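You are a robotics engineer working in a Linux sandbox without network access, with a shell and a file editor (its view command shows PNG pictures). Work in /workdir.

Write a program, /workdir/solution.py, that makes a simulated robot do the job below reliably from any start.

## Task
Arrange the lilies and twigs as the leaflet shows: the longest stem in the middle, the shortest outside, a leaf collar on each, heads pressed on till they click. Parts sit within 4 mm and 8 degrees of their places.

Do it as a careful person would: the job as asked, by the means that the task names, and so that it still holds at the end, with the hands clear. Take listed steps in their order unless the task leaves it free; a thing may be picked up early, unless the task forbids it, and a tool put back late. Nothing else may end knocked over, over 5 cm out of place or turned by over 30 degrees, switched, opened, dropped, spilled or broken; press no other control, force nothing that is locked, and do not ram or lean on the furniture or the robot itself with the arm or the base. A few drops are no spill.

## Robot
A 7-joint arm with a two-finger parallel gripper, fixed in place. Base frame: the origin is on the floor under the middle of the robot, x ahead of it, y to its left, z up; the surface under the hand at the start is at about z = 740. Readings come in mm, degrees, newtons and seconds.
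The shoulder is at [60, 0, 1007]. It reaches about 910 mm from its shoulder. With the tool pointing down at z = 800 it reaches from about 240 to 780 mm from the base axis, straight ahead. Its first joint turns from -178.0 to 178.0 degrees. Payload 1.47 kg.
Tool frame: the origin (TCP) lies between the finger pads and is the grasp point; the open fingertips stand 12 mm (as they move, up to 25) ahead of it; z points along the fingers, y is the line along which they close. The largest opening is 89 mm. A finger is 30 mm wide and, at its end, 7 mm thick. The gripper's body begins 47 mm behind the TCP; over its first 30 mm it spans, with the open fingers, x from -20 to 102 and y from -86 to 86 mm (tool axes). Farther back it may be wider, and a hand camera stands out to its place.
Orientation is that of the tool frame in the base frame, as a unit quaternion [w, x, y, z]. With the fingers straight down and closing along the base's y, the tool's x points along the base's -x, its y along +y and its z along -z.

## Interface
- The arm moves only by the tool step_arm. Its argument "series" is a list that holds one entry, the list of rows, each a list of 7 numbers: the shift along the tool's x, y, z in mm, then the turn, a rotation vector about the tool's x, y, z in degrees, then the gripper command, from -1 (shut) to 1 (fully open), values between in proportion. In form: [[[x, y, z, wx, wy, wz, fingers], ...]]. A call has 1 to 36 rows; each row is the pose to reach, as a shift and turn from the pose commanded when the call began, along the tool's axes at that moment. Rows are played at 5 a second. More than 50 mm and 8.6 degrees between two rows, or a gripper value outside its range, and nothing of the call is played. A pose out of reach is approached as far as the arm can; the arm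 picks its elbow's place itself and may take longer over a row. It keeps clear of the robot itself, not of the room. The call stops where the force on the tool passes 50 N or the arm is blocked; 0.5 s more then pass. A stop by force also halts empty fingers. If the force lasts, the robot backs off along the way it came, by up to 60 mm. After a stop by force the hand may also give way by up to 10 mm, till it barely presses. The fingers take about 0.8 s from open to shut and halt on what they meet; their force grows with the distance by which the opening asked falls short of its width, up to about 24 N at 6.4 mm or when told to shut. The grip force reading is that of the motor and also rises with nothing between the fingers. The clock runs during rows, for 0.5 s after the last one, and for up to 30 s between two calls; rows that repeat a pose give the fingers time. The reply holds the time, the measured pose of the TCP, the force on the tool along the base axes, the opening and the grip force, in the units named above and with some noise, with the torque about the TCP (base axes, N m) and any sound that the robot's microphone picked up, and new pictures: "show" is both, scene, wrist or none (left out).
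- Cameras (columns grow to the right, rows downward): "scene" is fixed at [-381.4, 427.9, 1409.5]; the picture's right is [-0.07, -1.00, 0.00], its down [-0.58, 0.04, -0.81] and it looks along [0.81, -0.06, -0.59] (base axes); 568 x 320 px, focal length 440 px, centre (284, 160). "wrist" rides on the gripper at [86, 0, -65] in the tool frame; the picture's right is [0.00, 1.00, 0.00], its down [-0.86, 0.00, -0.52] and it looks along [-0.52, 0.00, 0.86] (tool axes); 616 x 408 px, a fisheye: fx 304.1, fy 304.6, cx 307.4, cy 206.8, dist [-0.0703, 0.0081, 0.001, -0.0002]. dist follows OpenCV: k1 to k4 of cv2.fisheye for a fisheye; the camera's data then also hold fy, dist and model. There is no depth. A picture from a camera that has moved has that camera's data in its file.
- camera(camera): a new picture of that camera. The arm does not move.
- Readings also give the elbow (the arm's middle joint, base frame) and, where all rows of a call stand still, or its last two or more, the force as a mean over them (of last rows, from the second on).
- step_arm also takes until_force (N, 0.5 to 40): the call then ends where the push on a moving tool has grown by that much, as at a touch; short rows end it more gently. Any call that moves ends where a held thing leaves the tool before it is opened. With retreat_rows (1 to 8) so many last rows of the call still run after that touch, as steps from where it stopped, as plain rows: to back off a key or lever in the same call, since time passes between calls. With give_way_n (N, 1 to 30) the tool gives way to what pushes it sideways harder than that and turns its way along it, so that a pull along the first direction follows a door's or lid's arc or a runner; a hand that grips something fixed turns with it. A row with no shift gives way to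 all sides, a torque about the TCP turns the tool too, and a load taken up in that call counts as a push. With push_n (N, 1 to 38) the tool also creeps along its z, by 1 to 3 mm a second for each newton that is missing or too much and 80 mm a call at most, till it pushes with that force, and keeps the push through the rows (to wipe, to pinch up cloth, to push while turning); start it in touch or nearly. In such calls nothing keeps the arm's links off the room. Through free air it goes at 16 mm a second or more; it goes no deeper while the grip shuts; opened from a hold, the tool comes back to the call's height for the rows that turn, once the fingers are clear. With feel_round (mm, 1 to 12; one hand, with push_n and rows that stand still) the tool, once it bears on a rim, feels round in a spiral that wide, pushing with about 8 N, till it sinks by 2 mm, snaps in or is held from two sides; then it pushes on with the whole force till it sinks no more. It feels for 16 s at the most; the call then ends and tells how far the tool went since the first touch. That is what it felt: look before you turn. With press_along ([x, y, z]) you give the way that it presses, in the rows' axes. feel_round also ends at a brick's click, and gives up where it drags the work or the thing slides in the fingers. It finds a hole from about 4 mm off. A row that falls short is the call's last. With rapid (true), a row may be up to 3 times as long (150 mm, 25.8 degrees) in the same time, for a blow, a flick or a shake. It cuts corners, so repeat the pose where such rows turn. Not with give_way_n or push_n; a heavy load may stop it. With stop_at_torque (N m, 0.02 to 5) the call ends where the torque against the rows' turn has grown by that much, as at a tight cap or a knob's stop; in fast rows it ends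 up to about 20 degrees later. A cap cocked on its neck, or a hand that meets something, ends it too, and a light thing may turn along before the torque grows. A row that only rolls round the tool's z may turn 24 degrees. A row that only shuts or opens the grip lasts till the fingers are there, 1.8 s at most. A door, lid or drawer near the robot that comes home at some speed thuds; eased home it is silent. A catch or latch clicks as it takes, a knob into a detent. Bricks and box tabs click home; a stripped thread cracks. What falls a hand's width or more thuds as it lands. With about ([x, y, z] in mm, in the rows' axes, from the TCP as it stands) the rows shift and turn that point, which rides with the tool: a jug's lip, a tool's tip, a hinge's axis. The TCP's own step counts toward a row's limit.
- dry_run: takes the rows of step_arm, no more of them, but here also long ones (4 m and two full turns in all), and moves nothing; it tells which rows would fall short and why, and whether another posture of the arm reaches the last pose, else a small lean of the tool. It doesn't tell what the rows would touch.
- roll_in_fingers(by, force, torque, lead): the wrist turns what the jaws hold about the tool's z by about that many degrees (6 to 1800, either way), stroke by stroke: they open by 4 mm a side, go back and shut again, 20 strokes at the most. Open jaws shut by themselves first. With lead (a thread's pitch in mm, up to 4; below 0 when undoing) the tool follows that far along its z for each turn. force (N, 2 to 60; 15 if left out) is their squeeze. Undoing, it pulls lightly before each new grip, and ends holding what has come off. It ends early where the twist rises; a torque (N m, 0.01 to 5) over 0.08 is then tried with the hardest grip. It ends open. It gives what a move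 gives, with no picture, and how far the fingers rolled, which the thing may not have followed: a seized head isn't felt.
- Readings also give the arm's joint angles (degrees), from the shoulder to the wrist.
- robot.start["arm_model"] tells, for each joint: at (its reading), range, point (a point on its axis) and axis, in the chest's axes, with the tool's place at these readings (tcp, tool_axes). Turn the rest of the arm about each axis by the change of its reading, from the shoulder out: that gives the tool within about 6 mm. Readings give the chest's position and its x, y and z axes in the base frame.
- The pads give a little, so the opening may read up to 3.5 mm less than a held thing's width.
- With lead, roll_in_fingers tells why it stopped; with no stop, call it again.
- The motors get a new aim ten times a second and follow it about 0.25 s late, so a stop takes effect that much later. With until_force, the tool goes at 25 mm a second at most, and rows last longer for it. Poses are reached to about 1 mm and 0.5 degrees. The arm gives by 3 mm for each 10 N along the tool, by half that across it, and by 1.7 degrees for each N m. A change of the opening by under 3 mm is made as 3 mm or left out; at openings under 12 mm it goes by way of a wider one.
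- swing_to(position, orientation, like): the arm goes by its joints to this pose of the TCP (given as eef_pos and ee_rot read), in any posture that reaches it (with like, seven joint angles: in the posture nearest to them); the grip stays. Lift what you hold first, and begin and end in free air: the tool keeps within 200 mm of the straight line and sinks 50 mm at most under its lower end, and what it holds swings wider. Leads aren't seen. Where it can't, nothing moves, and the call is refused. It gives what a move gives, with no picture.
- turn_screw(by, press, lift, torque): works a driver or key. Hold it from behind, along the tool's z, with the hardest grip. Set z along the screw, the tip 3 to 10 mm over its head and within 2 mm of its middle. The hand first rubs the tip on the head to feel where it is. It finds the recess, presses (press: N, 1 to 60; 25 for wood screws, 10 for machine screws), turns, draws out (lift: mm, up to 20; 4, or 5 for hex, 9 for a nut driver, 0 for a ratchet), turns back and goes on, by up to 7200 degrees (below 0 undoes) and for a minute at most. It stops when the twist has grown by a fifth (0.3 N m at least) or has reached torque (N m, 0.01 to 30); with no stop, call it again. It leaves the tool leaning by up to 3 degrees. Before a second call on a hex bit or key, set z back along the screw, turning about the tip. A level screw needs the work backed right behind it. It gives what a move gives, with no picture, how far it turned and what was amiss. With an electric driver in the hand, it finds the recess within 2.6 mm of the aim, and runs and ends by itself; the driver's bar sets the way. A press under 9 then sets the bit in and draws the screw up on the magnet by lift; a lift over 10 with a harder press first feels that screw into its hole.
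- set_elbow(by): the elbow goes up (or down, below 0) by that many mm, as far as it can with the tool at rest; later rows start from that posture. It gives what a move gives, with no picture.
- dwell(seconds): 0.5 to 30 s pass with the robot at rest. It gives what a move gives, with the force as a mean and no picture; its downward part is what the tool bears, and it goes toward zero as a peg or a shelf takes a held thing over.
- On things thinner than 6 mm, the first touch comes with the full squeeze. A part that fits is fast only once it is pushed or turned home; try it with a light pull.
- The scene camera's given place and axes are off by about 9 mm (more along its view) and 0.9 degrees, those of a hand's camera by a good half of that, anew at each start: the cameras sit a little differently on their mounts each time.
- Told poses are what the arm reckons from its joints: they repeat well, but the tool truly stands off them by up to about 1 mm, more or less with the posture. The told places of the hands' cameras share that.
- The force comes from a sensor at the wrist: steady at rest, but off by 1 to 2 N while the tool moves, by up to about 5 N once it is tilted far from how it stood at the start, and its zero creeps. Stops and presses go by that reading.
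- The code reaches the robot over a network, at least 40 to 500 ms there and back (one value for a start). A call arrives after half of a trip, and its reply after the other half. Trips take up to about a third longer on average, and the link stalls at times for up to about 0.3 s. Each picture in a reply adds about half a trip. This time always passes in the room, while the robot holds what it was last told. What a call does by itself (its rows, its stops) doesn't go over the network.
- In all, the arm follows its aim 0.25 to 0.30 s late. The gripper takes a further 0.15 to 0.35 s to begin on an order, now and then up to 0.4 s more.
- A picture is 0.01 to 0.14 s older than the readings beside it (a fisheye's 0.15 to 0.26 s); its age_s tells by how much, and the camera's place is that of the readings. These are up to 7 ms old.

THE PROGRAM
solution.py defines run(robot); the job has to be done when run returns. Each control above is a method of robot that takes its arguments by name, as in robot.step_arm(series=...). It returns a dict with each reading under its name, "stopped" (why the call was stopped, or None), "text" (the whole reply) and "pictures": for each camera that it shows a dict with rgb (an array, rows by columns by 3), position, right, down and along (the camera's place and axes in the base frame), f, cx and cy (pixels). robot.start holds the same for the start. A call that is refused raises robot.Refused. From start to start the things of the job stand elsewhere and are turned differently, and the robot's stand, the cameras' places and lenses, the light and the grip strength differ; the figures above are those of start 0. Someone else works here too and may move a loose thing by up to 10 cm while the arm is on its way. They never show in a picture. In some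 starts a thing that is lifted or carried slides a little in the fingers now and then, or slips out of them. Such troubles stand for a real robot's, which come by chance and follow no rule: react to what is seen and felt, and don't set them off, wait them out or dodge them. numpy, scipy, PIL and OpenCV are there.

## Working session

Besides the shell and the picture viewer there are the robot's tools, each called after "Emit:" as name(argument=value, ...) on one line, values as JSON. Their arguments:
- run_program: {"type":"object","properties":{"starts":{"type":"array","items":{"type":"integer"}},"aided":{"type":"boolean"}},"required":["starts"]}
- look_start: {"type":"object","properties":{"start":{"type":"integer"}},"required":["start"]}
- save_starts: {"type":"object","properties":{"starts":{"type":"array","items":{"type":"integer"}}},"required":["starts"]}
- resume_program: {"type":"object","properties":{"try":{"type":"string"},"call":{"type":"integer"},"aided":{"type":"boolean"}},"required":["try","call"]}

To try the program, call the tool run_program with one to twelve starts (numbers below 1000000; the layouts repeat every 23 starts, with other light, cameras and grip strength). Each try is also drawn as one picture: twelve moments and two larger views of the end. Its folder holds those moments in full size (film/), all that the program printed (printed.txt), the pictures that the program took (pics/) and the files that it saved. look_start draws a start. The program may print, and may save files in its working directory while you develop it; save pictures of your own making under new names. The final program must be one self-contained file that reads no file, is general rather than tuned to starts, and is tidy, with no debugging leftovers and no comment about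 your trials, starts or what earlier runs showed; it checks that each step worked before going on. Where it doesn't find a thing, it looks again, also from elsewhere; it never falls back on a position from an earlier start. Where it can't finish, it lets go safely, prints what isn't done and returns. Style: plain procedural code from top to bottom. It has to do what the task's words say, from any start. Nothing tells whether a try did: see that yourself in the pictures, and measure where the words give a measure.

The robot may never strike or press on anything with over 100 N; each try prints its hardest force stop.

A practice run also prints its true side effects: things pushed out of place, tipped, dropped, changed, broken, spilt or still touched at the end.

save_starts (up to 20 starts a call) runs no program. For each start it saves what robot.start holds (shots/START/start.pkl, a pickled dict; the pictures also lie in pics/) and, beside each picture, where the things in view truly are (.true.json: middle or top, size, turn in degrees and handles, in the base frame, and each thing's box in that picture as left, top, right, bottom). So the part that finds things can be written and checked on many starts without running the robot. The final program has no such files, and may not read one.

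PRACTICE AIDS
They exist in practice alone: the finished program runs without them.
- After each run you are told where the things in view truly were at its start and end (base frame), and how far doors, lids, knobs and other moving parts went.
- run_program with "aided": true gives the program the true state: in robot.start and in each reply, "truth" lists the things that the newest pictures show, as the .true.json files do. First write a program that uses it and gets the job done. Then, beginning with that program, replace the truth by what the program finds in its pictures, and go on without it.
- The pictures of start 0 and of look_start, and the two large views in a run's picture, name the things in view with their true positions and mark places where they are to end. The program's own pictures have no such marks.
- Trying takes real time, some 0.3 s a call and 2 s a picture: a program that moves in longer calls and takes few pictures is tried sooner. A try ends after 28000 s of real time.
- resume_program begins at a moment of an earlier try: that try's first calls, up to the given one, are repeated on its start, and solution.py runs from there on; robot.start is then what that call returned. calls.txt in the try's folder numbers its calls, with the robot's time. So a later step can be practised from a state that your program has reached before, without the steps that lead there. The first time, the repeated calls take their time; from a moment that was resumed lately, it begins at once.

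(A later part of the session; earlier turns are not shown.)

Emit:
run_program(starts=[1,3,4,5,6,7,8,9,10,11,12], aided=true)

```text
start 1: the program ran to its end; ended at 43 s after 23 calls; force stops 0; side effects: none; picture: runs/010_start1/film.png
truly, at the start (base frame, mm): wooden flower stand middle [460.0, -107.0, 773.0], turned -89.0 degrees; short green stem middle [300.0, 230.0, 796.0], turned -80.0 degrees; green leaf collar middle [430.0, -566.0, 755.0], turned 149.0 degrees; medium green stem middle [359.0, 240.0, 808.0], turned -80.0 degrees; green leaf collar middle [282.0, -425.0, 767.0], turned 116.0 degrees; long green stem middle [369.0, 181.0, 821.0], turned -80.0 degrees; green leaf collar middle [433.0, -409.0, 767.0], turned 145.0 degrees; medium green stem middle [320.0, 112.0, 808.0], turned -80.0 degrees; green leaf collar middle [415.0, -480.0, 767.0], turned 28.0 degrees; short green stem middle [310.0, 171.0, 796.0], turned -80.0 degrees; green leaf collar middle [219.0, -325.0, 755.0], turned -147.0 degrees; brown willow twig middle [437.0, 237.0, 852.0], turned -80.0 degrees; brown willow twig middle [452.0, 148.0, 852.0], turned -80.0 degrees; brown willow twig middle [515.0, 250.0, 852.0], turned -80.0 degrees; brown willow twig middle [530.0, 162.0, 852.0], turned -80.0 degrees; white lily head middle [575.0, -354.0, 756.0], turned -60.0 degrees
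truly, at the end (base frame, mm): wooden flower stand middle [460.0, -107.0, 773.0], turned -89.0 degrees; short green stem middle [300.0, 230.0, 796.0], turned -80.0 degrees; green leaf collar middle [430.0, -566.0, 755.0], turned 149.0 degrees; medium green stem middle [359.0, 240.0, 808.0], turned -80.0 degrees; green leaf collar middle [282.0, -425.0, 767.0], turned 116.0 degrees; long green stem middle [369.0, 181.0, 821.0], turned -80.0 degrees; green leaf collar middle [433.0, -409.0, 767.0], turned 145.0 degrees; medium green stem middle [320.0, 112.0, 808.0], turned -80.0 degrees; green leaf collar middle [415.0, -480.0, 767.0], turned 28.0 degrees; short green stem middle [310.0, 171.0, 796.0], turned -80.0 degrees; green leaf collar middle [219.0, -325.0, 755.0], turned -147.0 degrees; brown willow twig middle [437.0, 237.0, 852.0], turned -80.0 degrees; brown willow twig middle [452.0, 148.0, 852.0], turned -80.0 degrees; brown willow twig middle [515.0, 250.0, 852.0], turned -80.0 degrees; brown willow twig middle [530.0, 162.0, 852.0], turned -80.0 degrees; white lily head middle [575.0, -354.0, 756.0], turned -60.0 degrees
refused it found no way there; nothing moved
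refused it found no way there; nothing moved

start 3: the program ran to its end; ended at 39 s after 23 calls; force stops 0; side effects: none; picture: runs/010_start3/film.png
truly, at the start (base frame, mm): wooden flower stand middle [457.0, 412.0, 773.0], turned 137.0 degrees; short green stem middle [72.0, 514.0, 796.0], turned -39.0 degrees; green leaf collar middle [277.0, 223.0, 755.0], turned -177.0 degrees; medium green stem middle [109.0, 561.0, 808.0], turned -39.0 degrees; green leaf collar middle [595.0, 401.0, 755.0], turned 133.0 degrees; long green stem middle [156.0, 523.0, 821.0], turned -39.0 degrees; green leaf collar middle [472.0, 237.0, 755.0], turned 174.0 degrees; medium green stem middle [165.0, 439.0, 808.0], turned -39.0 degrees; green leaf collar middle [642.0, 175.0, 767.0], turned -39.0 degrees; short green stem middle [119.0, 476.0, 796.0], turned -39.0 degrees; green leaf collar middle [532.0, 96.0, 767.0], turned 163.0 degrees; brown willow twig middle [170.0, 609.0, 852.0], turned -39.0 degrees; brown willow twig middle [241.0, 553.0, 852.0], turned -39.0 degrees; brown willow twig middle [220.0, 671.0, 852.0], turned -39.0 degrees; brown willow twig middle [290.0, 615.0, 852.0], turned -39.0 degrees; white lily head middle [852.0, 26.0, 755.0], turned 135.0 degrees
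truly, at the end (base frame, mm): wooden flower stand middle [457.0, 412.0, 773.0], turned 137.0 degrees; short green stem middle [72.0, 514.0, 796.0], turned -39.0 degrees; green leaf collar middle [277.0, 223.0, 755.0], turned -177.0 degrees; medium green stem middle [109.0, 561.0, 808.0], turned -39.0 degrees; green leaf collar middle [595.0, 401.0, 755.0], turned 133.0 degrees; long green stem middle [156.0, 523.0, 821.0], turned -39.0 degrees; green leaf collar middle [472.0, 237.0, 755.0], turned 174.0 degrees; medium green stem middle [165.0, 439.0, 808.0], turned -39.0 degrees; green leaf collar middle [642.0, 175.0, 767.0], turned -39.0 degrees; short green stem middle [119.0, 476.0, 796.0], turned -39.0 degrees; green leaf collar middle [532.0, 96.0, 767.0], turned 163.0 degrees; brown willow twig middle [170.0, 609.0, 852.0], turned -39.0 degrees; brown willow twig middle [241.0, 553.0, 852.0], turned -39.0 degrees; brown willow twig middle [220.0, 671.0, 852.0], turned -39.0 degrees; brown willow twig middle [290.0, 615.0, 852.0], turned -39.0 degrees; white lily head middle [852.0, 26.0, 755.0], turned 135.0 degrees

start 4: the program ran to its end; ended at 43 s after 25 calls; force stops 0; side effects: none; picture: runs/010_start4/film.png
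truly, at the start (base frame, mm): wooden flower stand middle [437.0, -43.0, 773.0], turned -90.0 degrees; short green stem middle [320.0, 370.0, 796.0], turned -105.0 degrees; green leaf collar middle [326.0, -177.0, 755.0], turned 159.0 degrees; medium green stem middle [378.0, 355.0, 808.0], turned -105.0 degrees; green leaf collar middle [403.0, -517.0, 755.0], turned -15.0 degrees; long green stem middle [363.0, 297.0, 821.0], turned -105.0 degrees; green leaf collar middle [527.0, -86.0, 755.0], turned -95.0 degrees; medium green stem middle [290.0, 254.0, 808.0], turned -105.0 degrees; green leaf collar middle [319.0, -440.0, 767.0], turned 16.0 degrees; short green stem middle [305.0, 312.0, 796.0], turned -105.0 degrees; green leaf collar middle [588.0, -289.0, 755.0], turned 97.0 degrees; brown willow twig middle [447.0, 319.0, 852.0], turned -105.0 degrees; brown willow twig middle [425.0, 232.0, 852.0], turned -105.0 degrees; brown willow twig middle [524.0, 299.0, 852.0], turned -105.0 degrees; brown willow twig middle [502.0, 212.0, 852.0], turned -105.0 degrees; white lily head middle [223.0, -101.0, 753.0], turned 54.0 degrees
truly, at the end (base frame, mm): wooden flower stand middle [437.0, -43.0, 773.0], turned -90.0 degrees; short green stem middle [320.0, 370.0, 796.0], turned -105.0 degrees; green leaf collar middle [326.0, -177.0, 755.0], turned 159.0 degrees; medium green stem middle [378.0, 355.0, 808.0], turned -105.0 degrees; green leaf collar middle [403.0, -517.0, 755.0], turned -15.0 degrees; long green stem middle [363.0, 297.0, 821.0], turned -105.0 degrees; green leaf collar middle [527.0, -86.0, 755.0], turned -95.0 degrees; medium green stem middle [290.0, 254.0, 808.0], turned -105.0 degrees; green leaf collar middle [319.0, -440.0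, 767.0], turned 16.0 degrees; short green stem middle [305.0, 312.0, 796.0], turned -105.0 degrees; green leaf collar middle [588.0, -289.0, 755.0], turned 97.0 degrees; brown willow twig middle [447.0, 319.0, 852.0], turned -105.0 degrees; brown willow twig middle [425.0, 232.0, 852.0], turned -105.0 degrees; brown willow twig middle [524.0, 299.0, 852.0], turned -105.0 degrees; brown willow twig middle [502.0, 212.0, 852.0], turned -105.0 degrees; white lily head middle [223.0, -101.0, 753.0], turned 54.0 degrees
refused it found no way there; nothing moved
refused it found no way there; nothing moved

start 5: the program ran to its end; ended at 42 s after 24 calls; force stops 0; side effects: none; picture: runs/010_start5/film.png
truly, at the start (base frame, mm): wooden flower stand middle [364.0, -133.0, 773.0], turned -69.0 degrees; short green stem middle [356.0, 280.0, 796.0], turned -108.0 degrees; green leaf collar middle [445.0, -648.0, 755.0], turned -84.0 degrees; medium green stem middle [413.0, 262.0, 808.0], turned -108.0 degrees; green leaf collar middle [569.0, -228.0, 755.0], turned 89.0 degrees; long green stem middle [395.0, 204.0, 821.0], turned -108.0 degrees; green leaf collar middle [298.0, -465.0, 755.0], turned 41.0 degrees; medium green stem middle [319.0, 165.0, 808.0], turned -108.0 degrees; green leaf collar middle [644.0, -493.0, 755.0], turned -22.0 degrees; short green stem middle [337.0, 223.0, 796.0], turned -108.0 degrees; green leaf collar middle [599.0, -147.0, 755.0], turned 23.0 degrees; brown willow twig middle [480.0, 223.0, 852.0], turned -108.0 degrees; brown willow twig middle [453.0, 137.0, 852.0], turned -108.0 degrees; brown willow twig middle [556.0, 199.0, 852.0], turned -108.0 degrees; brown willow twig middle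 [529.0, 113.0, 852.0], turned -108.0 degrees; white lily head middle [590.0, -335.0, 756.0], turned -58.0 degrees
truly, at the end (base frame, mm): wooden flower stand middle [364.0, -133.0, 773.0], turned -69.0 degrees; short green stem middle [356.0, 280.0, 796.0], turned -108.0 degrees; green leaf collar middle [445.0, -648.0, 755.0], turned -84.0 degrees; medium green stem middle [413.0, 262.0, 808.0], turned -108.0 degrees; green leaf collar middle [569.0, -228.0, 755.0], turned 89.0 degrees; long green stem middle [395.0, 204.0, 821.0], turned -108.0 degrees; green leaf collar middle [298.0, -465.0, 755.0], turned 41.0 degrees; medium green stem middle [319.0, 165.0, 808.0], turned -108.0 degrees; green leaf collar middle [644.0, -493.0, 755.0], turned -22.0 degrees; short green stem middle [337.0, 223.0, 796.0], turned -108.0 degrees; green leaf collar middle [599.0, -147.0, 755.0], turned 23.0 degrees; brown willow twig middle [480.0, 223.0, 852.0], turned -108.0 degrees; brown willow twig middle [453.0, 137.0, 852.0], turned -108.0 degrees; brown willow twig middle [556.0, 199.0, 852.0], turned -108.0 degrees; brown willow twig middle [529.0, 113.0, 852.0], turned -108.0 degrees; white lily head middle [590.0, -335.0, 756.0], turned -58.0 degrees
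refused it found no way there; nothing moved
refused it found no way there; nothing moved

start 6: the program ran to its end; ended at 38 s after 21 calls; force stops 0; side effects: none; picture: runs/010_start6/film.png
truly, at the start (base frame, mm): wooden flower stand middle [445.0, 390.0, 773.0], turned -41.0 degrees; short green stem middle [86.0, 549.0, 796.0], turned -54.0 degrees; green leaf collar middle [308.0, 327.0, 755.0], turned 114.0 degrees; medium green stem middle [134.0, 585.0, 808.0], turned -54.0 degrees; green leaf collar middle [537.0, 181.0, 767.0], turned -148.0 degrees; long green stem middle [169.0, 536.0, 821.0], turned -54.0 degrees; green leaf collar middle [562.0, 425.0, 755.0], turned 143.0 degrees; medium green stem middle [157.0, 453.0, 808.0], turned -54.0 degrees; green leaf collar middle [414.0, 143.0, 755.0], turned 2.0 degrees; short green stem middle [121.0, 501.0, 796.0], turned -54.0 degrees; green leaf collar middle [802.0, 278.0, 755.0], turned -151.0 degrees; brown willow twig middle [205.0, 616.0, 852.0], turned -54.0 degrees; brown willow twig middle [259.0, 544.0, 852.0], turned -54.0 degrees; brown willow twig middle [269.0, 663.0, 852.0], turned -54.0 degrees; brown willow twig middle [323.0, 591.0, 852.0], turned -54.0 degrees; white lily head middle [579.0, 81.0, 767.0], turned 44.0 degrees
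truly, at the end (base frame, mm): wooden flower stand middle [445.0, 390.0, 773.0], turned -41.0 degrees; short green stem middle [86.0, 549.0, 796.0], turned -54.0 degrees; green leaf collar middle [308.0, 327.0, 755.0], turned 114.0 degrees; medium green stem middle [134.0, 585.0, 808.0], turned -54.0 degrees; green leaf collar middle [537.0, 181.0, 767.0], turned -148.0 degrees; long green stem middle [169.0, 536.0, 821.0], turned -54.0 degrees; green leaf collar middle [562.0, 425.0, 755.0], turned 143.0 degrees; medium green stem middle [157.0, 453.0, 808.0], turned -54.0 degrees; green leaf collar middle [414.0, 143.0, 755.0], turned 2.0 degrees; short green stem middle [121.0, 501.0, 796.0], turned -54.0 degrees; green leaf collar middle [802.0, 278.0, 755.0], turned -151.0 degrees; brown willow twig middle [205.0, 616.0, 852.0], turned -54.0 degrees; brown willow twig middle [259.0, 544.0, 852.0], turned -54.0 degrees; brown willow twig middle [269.0, 663.0, 852.0], turned -54.0 degrees; brown willow twig middle [323.0, 591.0, 852.0], turned -54.0 degrees; white lily head middle [579.0, 81.0, 767.0], turned 44.0 degrees

start 7: the program ran to its end; ended at 35 s after 22 calls; force stops 0; side effects: none; picture: runs/010_start7/film.png
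truly, at the start (base frame, mm): wooden flower stand middle [484.0, -197.0, 773.0], turned -91.0 degrees; short green stem middle [442.0, 217.0, 796.0], turned -111.0 degrees; green leaf collar middle [379.0, -356.0, 755.0], turned -57.0 degrees; medium green stem middle [498.0, 195.0, 808.0], turned -111.0 degrees; green leaf collar middle [344.0, -293.0, 755.0], turned -1.0 degrees; long green stem middle [476.0, 139.0, 821.0], turned -111.0 degrees; green leaf collar middle [425.0, -459.0, 767.0], turned 171.0 degrees; medium green stem middle [398.0, 105.0, 808.0], turned -111.0 degrees; green leaf collar middle [326.0, -491.0, 755.0], turned -43.0 degrees; short green stem middle [420.0, 161.0, 796.0], turned -111.0 degrees; green leaf collar middle [636.0, -426.0, 755.0], turned -26.0 degrees; brown willow twig middle [563.0, 151.0, 852.0], turned -111.0 degrees; brown willow twig middle [530.0, 67.0, 852.0], turned -111.0 degrees; brown willow twig middle [637.0, 122.0, 852.0], turned -111.0 degrees; brown willow twig middle [604.0, 39.0, 852.0], turned -111.0 degrees; white lily head middle [339.0, -692.0, 755.0], turned 1.0 degrees
truly, at the end (base frame, mm): wooden flower stand middle [484.0, -197.0, 773.0], turned -91.0 degrees; short green stem middle [442.0, 217.0, 796.0], turned -111.0 degrees; green leaf collar middle [379.0, -356.0, 755.0], turned -57.0 degrees; medium green stem middle [498.0, 195.0, 808.0], turned -111.0 degrees; green leaf collar middle [344.0, -293.0, 755.0], turned -1.0 degrees; long green stem middle [476.0, 139.0, 821.0], turned -111.0 degrees; green leaf collar middle [425.0, -459.0, 767.0], turned 171.0 degrees; medium green stem middle [398.0, 105.0, 808.0], turned -111.0 degrees; green leaf collar middle [326.0, -491.0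, 755.0], turned -43.0 degrees; short green stem middle [420.0, 161.0, 796.0], turned -111.0 degrees; green leaf collar middle [636.0, -426.0, 755.0], turned -26.0 degrees; brown willow twig middle [563.0, 151.0, 852.0], turned -111.0 degrees; brown willow twig middle [530.0, 67.0, 852.0], turned -111.0 degrees; brown willow twig middle [637.0, 122.0, 852.0], turned -111.0 degrees; brown willow twig middle [604.0, 39.0, 852.0], turned -111.0 degrees; white lily head middle [339.0, -692.0, 755.0], turned 1.0 degrees
refused it found no way there; nothing moved

start 8: the program ran to its end; ended at 40 s after 21 calls; force stops 0; side effects: none; picture: runs/010_start8/film.png
truly, at the start (base frame, mm): wooden flower stand middle [439.0, 297.0, 773.0], turned -142.0 degrees; short green stem middle [159.0, 422.0, 796.0], turned -40.0 degrees; green leaf collar middle [501.0, 80.0, 755.0], turned 53.0 degrees; medium green stem middle [198.0, 468.0, 808.0], turned -40.0 degrees; green leaf collar middle [549.0, 81.0, 747.0], turned 52.0 degrees; long green stem middle [244.0, 430.0, 821.0], turned -40.0 degrees; green leaf collar middle [721.0, -99.0, 767.0], turned -46.0 degrees; medium green stem middle [251.0, 345.0, 808.0], turned -40.0 degrees; green leaf collar middle [425.0, 40.0, 755.0], turned -44.0 degrees; short green stem middle [205.0, 384.0, 796.0], turned -40.0 degrees; green leaf collar middle [690.0, -24.0, 767.0], turned -134.0 degrees; brown willow twig middle [259.0, 516.0, 852.0], turned -40.0 degrees; brown willow twig middle [329.0, 458.0, 852.0], turned -40.0 degrees; brown willow twig middle [310.0, 577.0, 852.0], turned -40.0 degrees; brown willow twig middle [380.0, 519.0, 852.0], turned -40.0 degrees; white lily head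 middle [833.0, 40.0, 767.0], turned -43.0 degrees
truly, at the end (base frame, mm): wooden flower stand middle [439.0, 297.0, 773.0], turned -142.0 degrees; short green stem middle [159.0, 422.0, 796.0], turned -40.0 degrees; green leaf collar middle [501.0, 80.0, 755.0], turned 53.0 degrees; medium green stem middle [198.0, 468.0, 808.0], turned -40.0 degrees; green leaf collar middle [549.0, 81.0, 747.0], turned 52.0 degrees; long green stem middle [244.0, 430.0, 821.0], turned -40.0 degrees; green leaf collar middle [721.0, -99.0, 767.0], turned -46.0 degrees; medium green stem middle [251.0, 345.0, 808.0], turned -40.0 degrees; green leaf collar middle [425.0, 40.0, 755.0], turned -44.0 degrees; short green stem middle [205.0, 384.0, 796.0], turned -40.0 degrees; green leaf collar middle [690.0, -24.0, 767.0], turned -134.0 degrees; brown willow twig middle [259.0, 516.0, 852.0], turned -40.0 degrees; brown willow twig middle [329.0, 458.0, 852.0], turned -40.0 degrees; brown willow twig middle [310.0, 577.0, 852.0], turned -40.0 degrees; brown willow twig middle [380.0, 519.0, 852.0], turned -40.0 degrees; white lily head middle [833.0, 40.0, 767.0], turned -43.0 degrees

start 9: the program ran to its end; ended at 46 s after 24 calls; force stops 0; side effects: none; picture: runs/010_start9/film.png
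truly, at the start (base frame, mm): wooden flower stand middle [388.0, -160.0, 773.0], turned -116.0 degrees; short green stem middle [423.0, 175.0, 796.0], turned -90.0 degrees; green leaf collar middle [218.0, -497.0, 755.0], turned 154.0 degrees; medium green stem middle [483.0, 175.0, 808.0], turned -90.0 degrees; green leaf collar middle [320.0, -600.0, 767.0], turned -84.0 degrees; long green stem middle [483.0, 115.0, 821.0], turned -90.0 degrees; green leaf collar middle [609.0, -503.0, 755.0], turned -55.0 degrees; medium green stem middle [423.0, 55.0, 808.0], turned -90.0 degrees; green leaf collar middle [616.0, -159.0, 755.0], turned 102.0 degrees; short green stem middle [423.0, 115.0, 796.0], turned -90.0 degrees; green leaf collar middle [407.0, -375.0, 767.0], turned -162.0 degrees; brown willow twig middle [559.0, 158.0, 852.0], turned -90.0 degrees; brown willow twig middle [560.0, 68.0, 852.0], turned -90.0 degrees; brown willow twig middle [639.0, 159.0, 852.0], turned -90.0 degrees; brown willow twig middle [639.0, 69.0, 852.0], turned -90.0 degrees; white lily head middle [528.0, -563.0, 766.0], turned 94.0 degrees
truly, at the end (base frame, mm): wooden flower stand middle [388.0, -160.0, 773.0], turned -116.0 degrees; short green stem middle [423.0, 175.0, 796.0], turned -90.0 degrees; green leaf collar middle [218.0, -497.0, 755.0], turned 154.0 degrees; medium green stem middle [483.0, 175.0, 808.0], turned -90.0 degrees; green leaf collar middle [320.0, -600.0, 767.0], turned -84.0 degrees; long green stem middle [483.0, 115.0, 821.0], turned -90.0 degrees; green leaf collar middle [609.0, -503.0, 755.0], turned -55.0 degrees; medium green stem middle [423.0, 55.0, 808.0], turned -90.0 degrees; green leaf collar middle [616.0, -159.0, 755.0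], turned 102.0 degrees; short green stem middle [423.0, 115.0, 796.0], turned -90.0 degrees; green leaf collar middle [407.0, -375.0, 767.0], turned -162.0 degrees; brown willow twig middle [559.0, 158.0, 852.0], turned -90.0 degrees; brown willow twig middle [560.0, 68.0, 852.0], turned -90.0 degrees; brown willow twig middle [639.0, 159.0, 852.0], turned -90.0 degrees; brown willow twig middle [639.0, 69.0, 852.0], turned -90.0 degrees; white lily head middle [528.0, -563.0, 766.0], turned 94.0 degrees
refused it found no way there; nothing moved

start 10: the program ran to its end; ended at 39 s after 22 calls; force stops 0; side effects: none; picture: runs/010_start10/film.png
truly, at the start (base frame, mm): wooden flower stand middle [449.0, 233.0, 773.0], turned 167.0 degrees; short green stem middle [421.0, 576.0, 796.0], turned -104.0 degrees; green leaf collar middle [526.0, -145.0, 767.0], turned 119.0 degrees; medium green stem middle [479.0, 562.0, 808.0], turned -104.0 degrees; green leaf collar middle [611.0, 86.0, 755.0], turned -145.0 degrees; long green stem middle [465.0, 504.0, 821.0], turned -104.0 degrees; green leaf collar middle [529.0, -29.0, 767.0], turned -105.0 degrees; medium green stem middle [392.0, 460.0, 808.0], turned -104.0 degrees; green leaf collar middle [441.0, -1.0, 767.0], turned -125.0 degrees; short green stem middle [407.0, 518.0, 796.0], turned -104.0 degrees; green leaf collar middle [468.0, 111.0, 755.0], turned -14.0 degrees; brown willow twig middle [549.0, 528.0, 852.0], turned -104.0 degrees; brown willow twig middle [528.0, 441.0, 852.0], turned -104.0 degrees; brown willow twig middle [626.0, 510.0, 852.0], turned -104.0 degrees; brown willow twig middle [605.0, 422.0, 852.0], turned -104.0 degrees; white lily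 head middle [526.0, -272.0, 756.0], turned 128.0 degrees
truly, at the end (base frame, mm): wooden flower stand middle [449.0, 233.0, 773.0], turned 167.0 degrees; short green stem middle [421.0, 576.0, 796.0], turned -104.0 degrees; green leaf collar middle [526.0, -145.0, 767.0], turned 119.0 degrees; medium green stem middle [479.0, 562.0, 808.0], turned -104.0 degrees; green leaf collar middle [611.0, 86.0, 755.0], turned -145.0 degrees; long green stem middle [465.0, 504.0, 821.0], turned -104.0 degrees; green leaf collar middle [529.0, -29.0, 767.0], turned -105.0 degrees; medium green stem middle [392.0, 460.0, 808.0], turned -104.0 degrees; green leaf collar middle [441.0, -1.0, 767.0], turned -125.0 degrees; short green stem middle [407.0, 518.0, 796.0], turned -104.0 degrees; green leaf collar middle [468.0, 111.0, 755.0], turned -14.0 degrees; brown willow twig middle [549.0, 528.0, 852.0], turned -104.0 degrees; brown willow twig middle [528.0, 441.0, 852.0], turned -104.0 degrees; brown willow twig middle [626.0, 510.0, 852.0], turned -104.0 degrees; brown willow twig middle [605.0, 422.0, 852.0], turned -104.0 degrees; white lily head middle [526.0, -272.0, 756.0], turned 128.0 degrees
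refused it found no way there; nothing moved

start 11: the program ran to its end; ended at 45 s after 24 calls; force stops 0; side effects: none; picture: runs/010_start11/film.png
truly, at the start (base frame, mm): wooden flower stand middle [529.0, -153.0, 773.0], turned -101.0 degrees; short green stem middle [350.0, 273.0, 796.0], turned -97.0 degrees; green leaf collar middle [346.0, -223.0, 755.0], turned 147.0 degrees; medium green stem middle [410.0, 266.0, 808.0], turned -97.0 degrees; green leaf collar middle [362.0, -148.0, 755.0], turned 24.0 degrees; long green stem middle [402.0, 206.0, 821.0], turned -97.0 degrees; green leaf collar middle [374.0, -312.0, 755.0], turned 28.0 degrees; medium green stem middle [335.0, 154.0, 808.0], turned -97.0 degrees; green leaf collar middle [344.0, -400.0, 767.0], turned -122.0 degrees; short green stem middle [343.0, 214.0, 796.0], turned -97.0 degrees; green leaf collar middle [436.0, -479.0, 767.0], turned 165.0 degrees; brown willow twig middle [483.0, 240.0, 852.0], turned -97.0 degrees; brown willow twig middle [472.0, 151.0, 852.0], turned -97.0 degrees; brown willow twig middle [562.0, 230.0, 852.0], turned -97.0 degrees; brown willow twig middle [551.0, 141.0, 852.0], turned -97.0 degrees; white lily head middle [660.0, -542.0, 755.0], turned -165.0 degrees
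truly, at the end (base frame, mm): wooden flower stand middle [529.0, -153.0, 773.0], turned -101.0 degrees; short green stem middle [350.0, 273.0, 796.0], turned -97.0 degrees; green leaf collar middle [346.0, -223.0, 755.0], turned 147.0 degrees; medium green stem middle [410.0, 266.0, 808.0], turned -97.0 degrees; green leaf collar middle [362.0, -148.0, 755.0], turned 24.0 degrees; long green stem middle [402.0, 206.0, 821.0], turned -97.0 degrees; green leaf collar middle [374.0, -312.0, 755.0], turned 28.0 degrees; medium green stem middle [335.0, 154.0, 808.0], turned -97.0 degrees; green leaf collar middle [344.0, -400.0, 767.0], turned -122.0 degrees; short green stem middle [343.0, 214.0, 796.0], turned -97.0 degrees; green leaf collar middle [436.0, -479.0, 767.0], turned 165.0 degrees; brown willow twig middle [483.0, 240.0, 852.0], turned -97.0 degrees; brown willow twig middle [472.0, 151.0, 852.0], turned -97.0 degrees; brown willow twig middle [562.0, 230.0, 852.0], turned -97.0 degrees; brown willow twig middle [551.0, 141.0, 852.0], turned -97.0 degrees; white lily head middle [660.0, -542.0, 755.0], turned -165.0 degrees
refused it found no way there; nothing moved

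start 12: the program ran to its end; ended at 39 s after 24 calls; force stops 0; side effects: none; picture: runs/010_start12/film.png
truly, at the start (base frame, mm): wooden flower stand middle [500.0, 193.0, 773.0], turned -93.0 degrees; short green stem middle [354.0, 525.0, 796.0], turned -71.0 degrees; green leaf collar middle [374.0, 184.0, 755.0], turned 146.0 degrees; medium green stem middle [411.0, 544.0, 808.0], turned -71.0 degrees; green leaf collar middle [441.0, -358.0, 755.0], turned 157.0 degrees; long green stem middle [430.0, 487.0, 821.0], turned -71.0 degrees; green leaf collar middle [485.0, -135.0, 767.0], turned -94.0 degrees; medium green stem middle [393.0, 411.0, 808.0], turned -71.0 degrees; green leaf collar middle [659.0, -220.0, 755.0], turned 103.0 degrees; short green stem middle [374.0, 468.0, 796.0], turned -71.0 degrees; green leaf collar middle [602.0, 99.0, 755.0], turned 113.0 degrees; brown willow twig middle [489.0, 553.0, 852.0], turned -71.0 degrees; brown willow twig middle [518.0, 467.0, 852.0], turned -71.0 degrees; brown willow twig middle [564.0, 578.0, 852.0], turned -71.0 degrees; brown willow twig middle [593.0, 493.0, 852.0], turned -71.0 degrees; white lily head middle [534.0, -243.0, 767.0], turned -59.0 degrees
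truly, at the end (base frame, mm): wooden flower stand middle [500.0, 193.0, 773.0], turned -93.0 degrees; short green stem middle [354.0, 525.0, 796.0], turned -71.0 degrees; green leaf collar middle [374.0, 184.0, 755.0], turned 146.0 degrees; medium green stem middle [411.0, 544.0, 808.0], turned -71.0 degrees; green leaf collar middle [441.0, -358.0, 755.0], turned 157.0 degrees; long green stem middle [430.0, 487.0, 821.0], turned -71.0 degrees; green leaf collar middle [485.0, -135.0, 767.0], turned -94.0 degrees; medium green stem middle [393.0, 411.0, 808.0], turned -71.0 degrees; green leaf collar middle [659.0, -220.0, 755.0], turned 103.0 degrees; short green stem middle [374.0, 468.0, 796.0], turned -71.0 degrees; green leaf collar middle [602.0, 99.0, 755.0], turned 113.0 degrees; brown willow twig middle [489.0, 553.0, 852.0], turned -71.0 degrees; brown willow twig middle [518.0, 467.0, 852.0], turned -71.0 degrees; brown willow twig middle [564.0, 578.0, 852.0], turned -71.0 degrees; brown willow twig middle [593.0, 493.0, 852.0], turned -71.0 degrees; white lily head middle [534.0, -243.0, 767.0], turned -59.0 degrees
refused it found no way there; nothing moved
```

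Emit:
run_program(starts=[13,14,15,16,17,18,19,20,21,22], aided=true)

```text
start 13: the program ran to its end; ended at 41 s after 23 calls; force stops 0; side effects: none; picture: runs/011_start13/film.png
truly, at the start (base frame, mm): wooden flower stand middle [452.0, -100.0, 773.0], turned -175.0 degrees; short green stem middle [308.0, 206.0, 796.0], turned -88.0 degrees; green leaf collar middle [240.0, -388.0, 755.0], turned 76.0 degrees; medium green stem middle [368.0, 208.0, 808.0], turned -88.0 degrees; green leaf collar middle [476.0, -401.0, 767.0], turned -23.0 degrees; long green stem middle [371.0, 148.0, 821.0], turned -88.0 degrees; green leaf collar middle [443.0, -486.0, 767.0], turned -78.0 degrees; medium green stem middle [313.0, 86.0, 808.0], turned -88.0 degrees; green leaf collar middle [463.0, -632.0, 767.0], turned 98.0 degrees; short green stem middle [311.0, 146.0, 796.0], turned -88.0 degrees; green leaf collar middle [580.0, -279.0, 755.0], turned -77.0 degrees; brown willow twig middle [445.0, 195.0, 852.0], turned -88.0 degrees; brown willow twig middle [449.0, 105.0, 852.0], turned -88.0 degrees; brown willow twig middle [524.0, 198.0, 852.0], turned -88.0 degrees; brown willow twig middle [528.0, 108.0, 852.0], turned -88.0 degrees; white lily head middle [268.0, -519.0, 755.0], turned -25.0 degrees
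truly, at the end (base frame, mm): wooden flower stand middle [452.0, -100.0, 773.0], turned -175.0 degrees; short green stem middle [308.0, 206.0, 796.0], turned -88.0 degrees; green leaf collar middle [240.0, -388.0, 755.0], turned 76.0 degrees; medium green stem middle [368.0, 208.0, 808.0], turned -88.0 degrees; green leaf collar middle [476.0, -401.0, 767.0], turned -23.0 degrees; long green stem middle [371.0, 148.0, 821.0], turned -88.0 degrees; green leaf collar middle [443.0, -486.0, 767.0], turned -78.0 degrees; medium green stem middle [313.0, 86.0, 808.0], turned -88.0 degrees; green leaf collar middle [463.0, -632.0, 767.0], turned 98.0 degrees; short green stem middle [311.0, 146.0, 796.0], turned -88.0 degrees; green leaf collar middle [580.0, -279.0, 755.0], turned -77.0 degrees; brown willow twig middle [445.0, 195.0, 852.0], turned -88.0 degrees; brown willow twig middle [449.0, 105.0, 852.0], turned -88.0 degrees; brown willow twig middle [524.0, 198.0, 852.0], turned -88.0 degrees; brown willow twig middle [528.0, 108.0, 852.0], turned -88.0 degrees; white lily head middle [268.0, -519.0, 755.0], turned -25.0 degrees
refused it found no way there; nothing moved
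refused it found no way there; nothing moved

start 14: the program ran to its end; ended at 35 s after 21 calls; force stops 0; side effects: none; picture: runs/011_start14/film.png
truly, at the start (base frame, mm): wooden flower stand middle [384.0, 385.0, 773.0], turned -41.0 degrees; short green stem middle [97.0, 625.0, 796.0], turned -40.0 degrees; green leaf collar middle [378.0, 227.0, 755.0], turned -8.0 degrees; medium green stem middle [136.0, 671.0, 808.0], turned -40.0 degrees; green leaf collar middle [585.0, 344.0, 755.0], turned -41.0 degrees; long green stem middle [182.0, 632.0, 821.0], turned -40.0 degrees; green leaf collar middle [525.0, 439.0, 755.0], turned -52.0 degrees; medium green stem middle [189.0, 548.0, 808.0], turned -40.0 degrees; green leaf collar middle [721.0, -1.0, 755.0], turned -129.0 degrees; short green stem middle [143.0, 586.0, 796.0], turned -40.0 degrees; green leaf collar middle [458.0, 43.0, 755.0], turned 124.0 degrees; brown willow twig middle [198.0, 718.0, 852.0], turned -40.0 degrees; brown willow twig middle [267.0, 661.0, 852.0], turned -40.0 degrees; brown willow twig middle [249.0, 779.0, 852.0], turned -40.0 degrees; brown willow twig middle [318.0, 721.0, 852.0], turned -40.0 degrees; white lily head middle [688.0, 185.0, 767.0], turned -113.0 degrees
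truly, at the end (base frame, mm): wooden flower stand middle [384.0, 385.0, 773.0], turned -41.0 degrees; short green stem middle [97.0, 625.0, 796.0], turned -40.0 degrees; green leaf collar middle [378.0, 227.0, 755.0], turned -8.0 degrees; medium green stem middle [136.0, 671.0, 808.0], turned -40.0 degrees; green leaf collar middle [585.0, 344.0, 755.0], turned -41.0 degrees; long green stem middle [182.0, 632.0, 821.0], turned -40.0 degrees; green leaf collar middle [525.0, 439.0, 755.0], turned -52.0 degrees; medium green stem middle [189.0, 548.0, 808.0], turned -40.0 degrees; green leaf collar middle [721.0, -1.0, 755.0], turned -129.0 degrees; short green stem middle [143.0, 586.0, 796.0], turned -40.0 degrees; green leaf collar middle [458.0, 43.0, 755.0], turned 124.0 degrees; brown willow twig middle [198.0, 718.0, 852.0], turned -40.0 degrees; brown willow twig middle [267.0, 661.0, 852.0], turned -40.0 degrees; brown willow twig middle [249.0, 779.0, 852.0], turned -40.0 degrees; brown willow twig middle [318.0, 721.0, 852.0], turned -40.0 degrees; white lily head middle [688.0, 185.0, 767.0], turned -113.0 degrees

start 15: the program ran to its end; ended at 46 s after 23 calls; force stops 0; side effects: none; picture: runs/011_start15/film.png
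truly, at the start (base frame, mm): wooden flower stand middle [386.0, -147.0, 773.0], turned -147.0 degrees; short green stem middle [258.0, 174.0, 796.0], turned -87.0 degrees; green leaf collar middle [480.0, -656.0, 755.0], turned 79.0 degrees; medium green stem middle [318.0, 176.0, 808.0], turned -87.0 degrees; green leaf collar middle [345.0, -387.0, 767.0], turned 11.0 degrees; long green stem middle [321.0, 116.0, 821.0], turned -87.0 degrees; green leaf collar middle [512.0, -480.0, 767.0], turned 177.0 degrees; medium green stem middle [263.0, 54.0, 808.0], turned -87.0 degrees; green leaf collar middle [463.0, -341.0, 767.0], turned 161.0 degrees; short green stem middle [261.0, 114.0, 796.0], turned -87.0 degrees; green leaf collar middle [353.0, -587.0, 755.0], turned 88.0 degrees; brown willow twig middle [395.0, 163.0, 852.0], turned -87.0 degrees; brown willow twig middle [399.0, 73.0, 852.0], turned -87.0 degrees; brown willow twig middle [474.0, 166.0, 852.0], turned -87.0 degrees; brown willow twig middle [478.0, 76.0, 852.0], turned -87.0 degrees; white lily head middle [255.0, -479.0, 762.0], turned -137.0 degrees
truly, at the end (base frame, mm): wooden flower stand middle [386.0, -147.0, 773.0], turned -147.0 degrees; short green stem middle [258.0, 174.0, 796.0], turned -87.0 degrees; green leaf collar middle [480.0, -656.0, 755.0], turned 79.0 degrees; medium green stem middle [318.0, 176.0, 808.0], turned -87.0 degrees; green leaf collar middle [345.0, -387.0, 767.0], turned 11.0 degrees; long green stem middle [321.0, 116.0, 821.0], turned -87.0 degrees; green leaf collar middle [512.0, -480.0, 767.0], turned 177.0 degrees; medium green stem middle [263.0, 54.0, 808.0], turned -87.0 degrees; green leaf collar middle [463.0, -341.0, 767.0],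 turned 161.0 degrees; short green stem middle [261.0, 114.0, 796.0], turned -87.0 degrees; green leaf collar middle [353.0, -587.0, 755.0], turned 88.0 degrees; brown willow twig middle [395.0, 163.0, 852.0], turned -87.0 degrees; brown willow twig middle [399.0, 73.0, 852.0], turned -87.0 degrees; brown willow twig middle [474.0, 166.0, 852.0], turned -87.0 degrees; brown willow twig middle [478.0, 76.0, 852.0], turned -87.0 degrees; white lily head middle [255.0, -479.0, 762.0], turned -137.0 degrees
refused it found no way there; nothing moved
refused it found no way there; nothing moved

start 16: the program ran to its end; ended at 38 s after 21 calls; force stops 0; side effects: none; picture: runs/011_start16/film.png
truly, at the start (base frame, mm): wooden flower stand middle [421.0, 399.0, 773.0], turned 142.0 degrees; short green stem middle [104.0, 561.0, 796.0], turned -41.0 degrees; green leaf collar middle [480.0, 111.0, 755.0], turned -97.0 degrees; medium green stem middle [143.0, 607.0, 808.0], turned -41.0 degrees; green leaf collar middle [309.0, 199.0, 755.0], turned 108.0 degrees; long green stem middle [188.0, 567.0, 821.0], turned -41.0 degrees; green leaf collar middle [590.0, 154.0, 767.0], turned 116.0 degrees; medium green stem middle [194.0, 483.0, 808.0], turned -41.0 degrees; green leaf collar middle [355.0, 281.0, 755.0], turned 63.0 degrees; short green stem middle [149.0, 522.0, 796.0], turned -41.0 degrees; green leaf collar middle [614.0, 402.0, 755.0], turned 126.0 degrees; brown willow twig middle [206.0, 653.0, 852.0], turned -41.0 degrees; brown willow twig middle [274.0, 594.0, 852.0], turned -41.0 degrees; brown willow twig middle [258.0, 713.0, 852.0], turned -41.0 degrees; brown willow twig middle [326.0, 654.0, 852.0],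 turned -41.0 degrees; white lily head middle [583.0, -116.0, 754.0], turned 31.0 degrees
truly, at the end (base frame, mm): wooden flower stand middle [421.0, 399.0, 773.0], turned 142.0 degrees; short green stem middle [104.0, 561.0, 796.0], turned -41.0 degrees; green leaf collar middle [480.0, 111.0, 755.0], turned -97.0 degrees; medium green stem middle [143.0, 607.0, 808.0], turned -41.0 degrees; green leaf collar middle [309.0, 199.0, 755.0], turned 108.0 degrees; long green stem middle [188.0, 567.0, 821.0], turned -41.0 degrees; green leaf collar middle [590.0, 154.0, 767.0], turned 116.0 degrees; medium green stem middle [194.0, 483.0, 808.0], turned -41.0 degrees; green leaf collar middle [355.0, 281.0, 755.0], turned 63.0 degrees; short green stem middle [149.0, 522.0, 796.0], turned -41.0 degrees; green leaf collar middle [614.0, 402.0, 755.0], turned 126.0 degrees; brown willow twig middle [206.0, 653.0, 852.0], turned -41.0 degrees; brown willow twig middle [274.0, 594.0, 852.0], turned -41.0 degrees; brown willow twig middle [258.0, 713.0, 852.0], turned -41.0 degrees; brown willow twig middle [326.0, 654.0, 852.0], turned -41.0 degrees; white lily head middle [583.0, -116.0, 754.0], turned 31.0 degrees

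start 17: the program ran to its end; ended at 38 s after 23 calls; force stops 0; side effects: none; picture: runs/011_start17/film.png
truly, at the start (base frame, mm): wooden flower stand middle [366.0, 523.0, 773.0], turned 146.0 degrees; green leaf collar middle [501.0, 300.0, 767.0], turned 1.0 degrees; medium green stem middle [52.0, 697.0, 808.0], turned -44.0 degrees; green leaf collar middle [692.0, 290.0, 755.0], turned 120.0 degrees; long green stem middle [95.0, 655.0, 821.0], turned -44.0 degrees; green leaf collar middle [180.0, 356.0, 755.0], turned 138.0 degrees; medium green stem middle [95.0, 570.0, 808.0], turned -44.0 degrees; green leaf collar middle [562.0, 179.0, 767.0], turned -136.0 degrees; green leaf collar middle [347.0, 379.0, 755.0], turned 122.0 degrees; brown willow twig middle [117.0, 740.0, 852.0], turned -44.0 degrees; brown willow twig middle [181.0, 677.0, 852.0], turned -44.0 degrees; brown willow twig middle [173.0, 796.0, 852.0], turned -44.0 degrees; brown willow twig middle [237.0, 733.0, 852.0], turned -44.0 degrees; white lily head middle [427.0, 174.0, 767.0], turned -179.0 degrees; yellow lily head middle [402.0, 123.0, 755.0], turned 2.0 degrees; white lily head middle [645.0, 19.0, 755.0], turned 117.0 degrees
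truly, at the end (base frame, mm): wooden flower stand middle [366.0, 523.0, 773.0], turned 146.0 degrees; short green stem middle [10.0, 654.0, 796.0], turned -44.0 degrees; green leaf collar middle [501.0, 300.0, 767.0], turned 1.0 degrees; medium green stem middle [52.0, 697.0, 808.0], turned -44.0 degrees; green leaf collar middle [692.0, 290.0, 755.0], turned 120.0 degrees; long green stem middle [95.0, 655.0, 821.0], turned -44.0 degrees; green leaf collar middle [180.0, 356.0, 755.0], turned 138.0 degrees; medium green stem middle [95.0, 570.0, 808.0], turned -44.0 degrees; green leaf collar middle [562.0, 179.0, 767.0], turned -136.0 degrees; short green stem middle [53.0, 612.0, 796.0], turned -44.0 degrees; green leaf collar middle [347.0, 379.0, 755.0], turned 122.0 degrees; brown willow twig middle [117.0, 740.0, 852.0], turned -44.0 degrees; brown willow twig middle [181.0, 677.0, 852.0], turned -44.0 degrees; brown willow twig middle [173.0, 796.0, 852.0], turned -44.0 degrees; brown willow twig middle [237.0, 733.0, 852.0], turned -44.0 degrees; white lily head middle [427.0, 174.0, 767.0], turned -179.0 degrees

start 18: the program ran to its end; ended at 44 s after 21 calls; force stops 0; side effects: none; picture: runs/011_start18/film.png
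truly, at the start (base frame, mm): wooden flower stand middle [447.0, 410.0, 773.0], turned 46.0 degrees; short green stem middle [69.0, 566.0, 796.0], turned -53.0 degrees; green leaf collar middle [412.0, 185.0, 755.0], turned 126.0 degrees; medium green stem middle [117.0, 602.0, 808.0], turned -53.0 degrees; green leaf collar middle [502.0, 100.0, 767.0], turned 23.0 degrees; long green stem middle [153.0, 554.0, 821.0], turned -53.0 degrees; green leaf collar middle [825.0, 171.0, 755.0], turned 92.0 degrees; medium green stem middle [142.0, 470.0, 808.0], turned -53.0 degrees; green leaf collar middle [794.0, 292.0, 755.0], turned 116.0 degrees; short green stem middle [105.0, 518.0, 796.0], turned -53.0 degrees; green leaf collar middle [692.0, 363.0, 755.0], turned 127.0 degrees; brown willow twig middle [188.0, 635.0, 852.0], turned -53.0 degrees; brown willow twig middle [242.0, 563.0, 852.0], turned -53.0 degrees; brown willow twig middle [251.0, 683.0, 852.0], turned -53.0 degrees; brown willow twig middle [306.0, 611.0, 852.0], turned -53.0 degrees; white lily head middle [454.0, 178.0, 755.0], turned -169.0 degrees
truly, at the end (base frame, mm): wooden flower stand middle [447.0, 410.0, 773.0], turned 46.0 degrees; short green stem middle [69.0, 566.0, 796.0], turned -53.0 degrees; green leaf collar middle [412.0, 185.0, 755.0], turned 126.0 degrees; medium green stem middle [117.0, 602.0, 808.0], turned -53.0 degrees; green leaf collar middle [502.0, 100.0, 767.0], turned 23.0 degrees; long green stem middle [153.0, 554.0, 821.0], turned -53.0 degrees; green leaf collar middle [825.0, 171.0, 755.0], turned 92.0 degrees; medium green stem middle [142.0, 470.0, 808.0], turned -53.0 degrees; green leaf collar middle [794.0, 292.0, 755.0], turned 116.0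 degrees; short green stem middle [105.0, 518.0, 796.0], turned -53.0 degrees; green leaf collar middle [692.0, 363.0, 755.0], turned 127.0 degrees; brown willow twig middle [188.0, 635.0, 852.0], turned -53.0 degrees; brown willow twig middle [242.0, 563.0, 852.0], turned -53.0 degrees; brown willow twig middle [251.0, 683.0, 852.0], turned -53.0 degrees; brown willow twig middle [306.0, 611.0, 852.0], turned -53.0 degrees; white lily head middle [454.0, 178.0, 755.0], turned -169.0 degrees

start 19: the program ran to its end; ended at 37 s after 22 calls; force stops 0; side effects: none; picture: runs/011_start19/film.png
truly, at the start (base frame, mm): wooden flower stand middle [575.0, -14.0, 773.0], turned -91.0 degrees; short green stem middle [405.0, 349.0, 796.0], turned -88.0 degrees; green leaf collar middle [430.0, -17.0, 755.0], turned -78.0 degrees; medium green stem middle [465.0, 351.0, 808.0], turned -88.0 degrees; green leaf collar middle [675.0, -31.0, 755.0], turned 73.0 degrees; long green stem middle [467.0, 291.0, 821.0], turned -88.0 degrees; green leaf collar middle [663.0, -464.0, 755.0], turned -34.0 degrees; medium green stem middle [410.0, 229.0, 808.0], turned -88.0 degrees; green leaf collar middle [513.0, -506.0, 755.0], turned -177.0 degrees; short green stem middle [407.0, 289.0, 796.0], turned -88.0 degrees; green leaf collar middle [342.0, -243.0, 755.0], turned 125.0 degrees; brown willow twig middle [542.0, 337.0, 852.0], turned -88.0 degrees; brown willow twig middle [545.0, 247.0, 852.0], turned -88.0 degrees; brown willow twig middle [621.0, 340.0, 852.0], turned -88.0 degrees; brown willow twig middle [625.0, 250.0, 852.0], turned -88.0 degrees; white lily head middle [391.0, -76.0, 755.0], turned 170.0 degrees
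truly, at the end (base frame, mm): wooden flower stand middle [575.0, -14.0, 773.0], turned -91.0 degrees; short green stem middle [405.0, 349.0, 796.0], turned -88.0 degrees; green leaf collar middle [430.0, -17.0, 755.0], turned -78.0 degrees; medium green stem middle [465.0, 351.0, 808.0], turned -88.0 degrees; green leaf collar middle [675.0, -31.0, 755.0], turned 73.0 degrees; long green stem middle [467.0, 291.0, 821.0], turned -88.0 degrees; green leaf collar middle [663.0, -464.0, 755.0], turned -34.0 degrees; medium green stem middle [410.0, 229.0, 808.0], turned -88.0 degrees; green leaf collar middle [513.0, -506.0, 755.0], turned -177.0 degrees; short green stem middle [407.0, 289.0, 796.0], turned -88.0 degrees; green leaf collar middle [342.0, -243.0, 755.0], turned 125.0 degrees; brown willow twig middle [542.0, 337.0, 852.0], turned -88.0 degrees; brown willow twig middle [545.0, 247.0, 852.0], turned -88.0 degrees; brown willow twig middle [621.0, 340.0, 852.0], turned -88.0 degrees; brown willow twig middle [625.0, 250.0, 852.0], turned -88.0 degrees; white lily head middle [391.0, -76.0, 755.0], turned 170.0 degrees
refused it found no way there; nothing moved

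start 20: the program ran to its end; ended at 47 s after 24 calls; force stops 0; side effects: none; picture: runs/011_start20/film.png
truly, at the start (base frame, mm): wooden flower stand middle [547.0, 21.0, 773.0], turned -117.0 degrees; short green stem middle [406.0, 385.0, 796.0], turned -84.0 degrees; green leaf collar middle [465.0, -323.0, 767.0], turned 174.0 degrees; medium green stem middle [466.0, 391.0, 808.0], turned -84.0 degrees; green leaf collar middle [297.0, -347.0, 755.0], turned -107.0 degrees; long green stem middle [472.0, 331.0, 821.0], turned -84.0 degrees; green leaf collar middle [339.0, -7.0, 755.0], turned -54.0 degrees; medium green stem middle [418.0, 266.0, 808.0], turned -84.0 degrees; green leaf collar middle [479.0, -198.0, 755.0], turned -178.0 degrees; short green stem middle [412.0, 325.0, 796.0], turned -84.0 degrees; green leaf collar middle [674.0, -280.0, 755.0], turned -33.0 degrees; brown willow twig middle [543.0, 381.0, 852.0], turned -84.0 degrees; brown willow twig middle [552.0, 292.0, 852.0], turned -84.0 degrees; brown willow twig middle [622.0, 389.0, 852.0], turned -84.0 degrees; brown willow twig middle [631.0, 300.0, 852.0], turned -84.0 degrees; white lily head middle [271.0, -178.0, 752.0], turned 34.0 degrees
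truly, at the end (base frame, mm): wooden flower stand middle [547.0, 21.0, 773.0], turned -117.0 degrees; short green stem middle [406.0, 385.0, 796.0], turned -84.0 degrees; green leaf collar middle [465.0, -323.0, 767.0], turned 174.0 degrees; medium green stem middle [466.0, 391.0, 808.0], turned -84.0 degrees; green leaf collar middle [297.0, -347.0, 755.0], turned -107.0 degrees; long green stem middle [472.0, 331.0, 821.0], turned -84.0 degrees; green leaf collar middle [339.0, -7.0, 755.0], turned -54.0 degrees; medium green stem middle [418.0, 266.0, 808.0], turned -84.0 degrees; green leaf collar middle [479.0, -198.0, 755.0], turned -178.0 degrees; short green stem middle [412.0, 325.0, 796.0], turned -84.0 degrees; green leaf collar middle [674.0, -280.0, 755.0], turned -33.0 degrees; brown willow twig middle [543.0, 381.0, 852.0], turned -84.0 degrees; brown willow twig middle [552.0, 292.0, 852.0], turned -84.0 degrees; brown willow twig middle [622.0, 389.0, 852.0], turned -84.0 degrees; brown willow twig middle [631.0, 300.0, 852.0], turned -84.0 degrees; white lily head middle [271.0, -178.0, 752.0], turned 34.0 degrees
refused it found no way there; nothing moved

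start 21: the program ran to its end; ended at 39 s after 25 calls; force stops 0; side effects: none; picture: runs/011_start21/film.png
truly, at the start (base frame, mm): wooden flower stand middle [293.0, 441.0, 773.0], turned -42.0 degrees; short green stem middle [-31.0, 590.0, 796.0], turned -33.0 degrees; green leaf collar middle [221.0, 315.0, 755.0], turned 122.0 degrees; medium green stem middle [2.0, 640.0, 808.0], turned -33.0 degrees; green leaf collar middle [412.0, 162.0, 767.0], turned -60.0 degrees; long green stem middle [52.0, 607.0, 821.0], turned -33.0 degrees; green leaf collar middle [500.0, 223.0, 767.0], turned 144.0 degrees; medium green stem middle [69.0, 524.0, 808.0], turned -33.0 degrees; green leaf collar middle [452.0, 57.0, 747.0], turned 119.0 degrees; short green stem middle [19.0, 557.0, 796.0], turned -33.0 degrees; green leaf collar middle [605.0, 419.0, 755.0], turned 139.0 degrees; brown willow twig middle [57.0, 695.0, 852.0], turned -33.0 degrees; brown willow twig middle [133.0, 645.0, 852.0], turned -33.0 degrees; brown willow twig middle [101.0, 761.0, 852.0], turned -33.0 degrees; brown willow twig middle [176.0, 712.0, 852.0], turned -33.0 degrees; white lily head middle [325.0, 297.0, 755.0], turned -85.0 degrees
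truly, at the end (base frame, mm): wooden flower stand middle [293.0, 441.0, 773.0], turned -42.0 degrees; short green stem middle [-31.0, 590.0, 796.0], turned -33.0 degrees; green leaf collar middle [221.0, 315.0, 755.0], turned 122.0 degrees; medium green stem middle [2.0, 640.0, 808.0], turned -33.0 degrees; green leaf collar middle [412.0, 162.0, 767.0], turned -60.0 degrees; long green stem middle [52.0, 607.0, 821.0], turned -33.0 degrees; green leaf collar middle [500.0, 223.0, 767.0], turned 144.0 degrees; medium green stem middle [69.0, 524.0, 808.0], turned -33.0 degrees; green leaf collar middle [452.0, 57.0, 747.0], turned 119.0 degrees; short green stem middle [19.0, 557.0, 796.0], turned -33.0 degrees; green leaf collar middle [605.0, 419.0, 755.0], turned 139.0 degrees; brown willow twig middle [57.0, 695.0, 852.0], turned -33.0 degrees; brown willow twig middle [133.0, 645.0, 852.0], turned -33.0 degrees; brown willow twig middle [101.0, 761.0, 852.0], turned -33.0 degrees; brown willow twig middle [176.0, 712.0, 852.0], turned -33.0 degrees; white lily head middle [325.0, 297.0, 755.0], turned -85.0 degrees

start 22: the program ran to its end; ended at 39 s after 21 calls; force stops 0; side effects: none; picture: runs/011_start22/film.png
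truly, at the start (base frame, mm): wooden flower stand middle [414.0, 356.0, 773.0], turned -27.0 degrees; short green stem middle [47.0, 520.0, 796.0], turned -47.0 degrees; green leaf collar middle [684.0, -78.0, 755.0], turned -34.0 degrees; medium green stem middle [91.0, 560.0, 808.0], turned -47.0 degrees; green leaf collar middle [661.0, 347.0, 755.0], turned 153.0 degrees; long green stem middle [132.0, 516.0, 821.0], turned -47.0 degrees; green leaf collar middle [780.0, 115.0, 767.0], turned 145.0 degrees; medium green stem middle [128.0, 431.0, 808.0], turned -47.0 degrees; green leaf collar middle [392.0, 166.0, 755.0], turned -41.0 degrees; short green stem middle [88.0, 475.0, 796.0], turned -47.0 degrees; green leaf collar middle [562.0, 162.0, 767.0], turned 163.0 degrees; brown willow twig middle [159.0, 599.0, 852.0], turned -47.0 degrees; brown willow twig middle [220.0, 533.0, 852.0], turned -47.0 degrees; brown willow twig middle [217.0, 653.0, 852.0], turned -47.0 degrees; brown willow twig middle [278.0, 587.0, 852.0], turned -47.0 degrees; white lily head middle [729.0, 65.0, 766.0], turned 32.0 degrees
truly, at the end (base frame, mm): wooden flower stand middle [414.0, 356.0, 773.0], turned -27.0 degrees; short green stem middle [47.0, 520.0, 796.0], turned -47.0 degrees; green leaf collar middle [684.0, -78.0, 755.0], turned -34.0 degrees; medium green stem middle [91.0, 560.0, 808.0], turned -47.0 degrees; green leaf collar middle [661.0, 347.0, 755.0], turned 153.0 degrees; long green stem middle [132.0, 516.0, 821.0], turned -47.0 degrees; green leaf collar middle [780.0, 115.0, 767.0], turned 145.0 degrees; medium green stem middle [128.0, 431.0, 808.0], turned -47.0 degrees; green leaf collar middle [392.0, 166.0, 755.0], turned -41.0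 degrees; short green stem middle [88.0, 475.0, 796.0], turned -47.0 degrees; green leaf collar middle [562.0, 162.0, 767.0], turned 163.0 degrees; brown willow twig middle [159.0, 599.0, 852.0], turned -47.0 degrees; brown willow twig middle [220.0, 533.0, 852.0], turned -47.0 degrees; brown willow twig middle [217.0, 653.0, 852.0], turned -47.0 degrees; brown willow twig middle [278.0, 587.0, 852.0], turned -47.0 degrees; white lily head middle [729.0, 65.0, 766.0], turned 32.0 degrees
```

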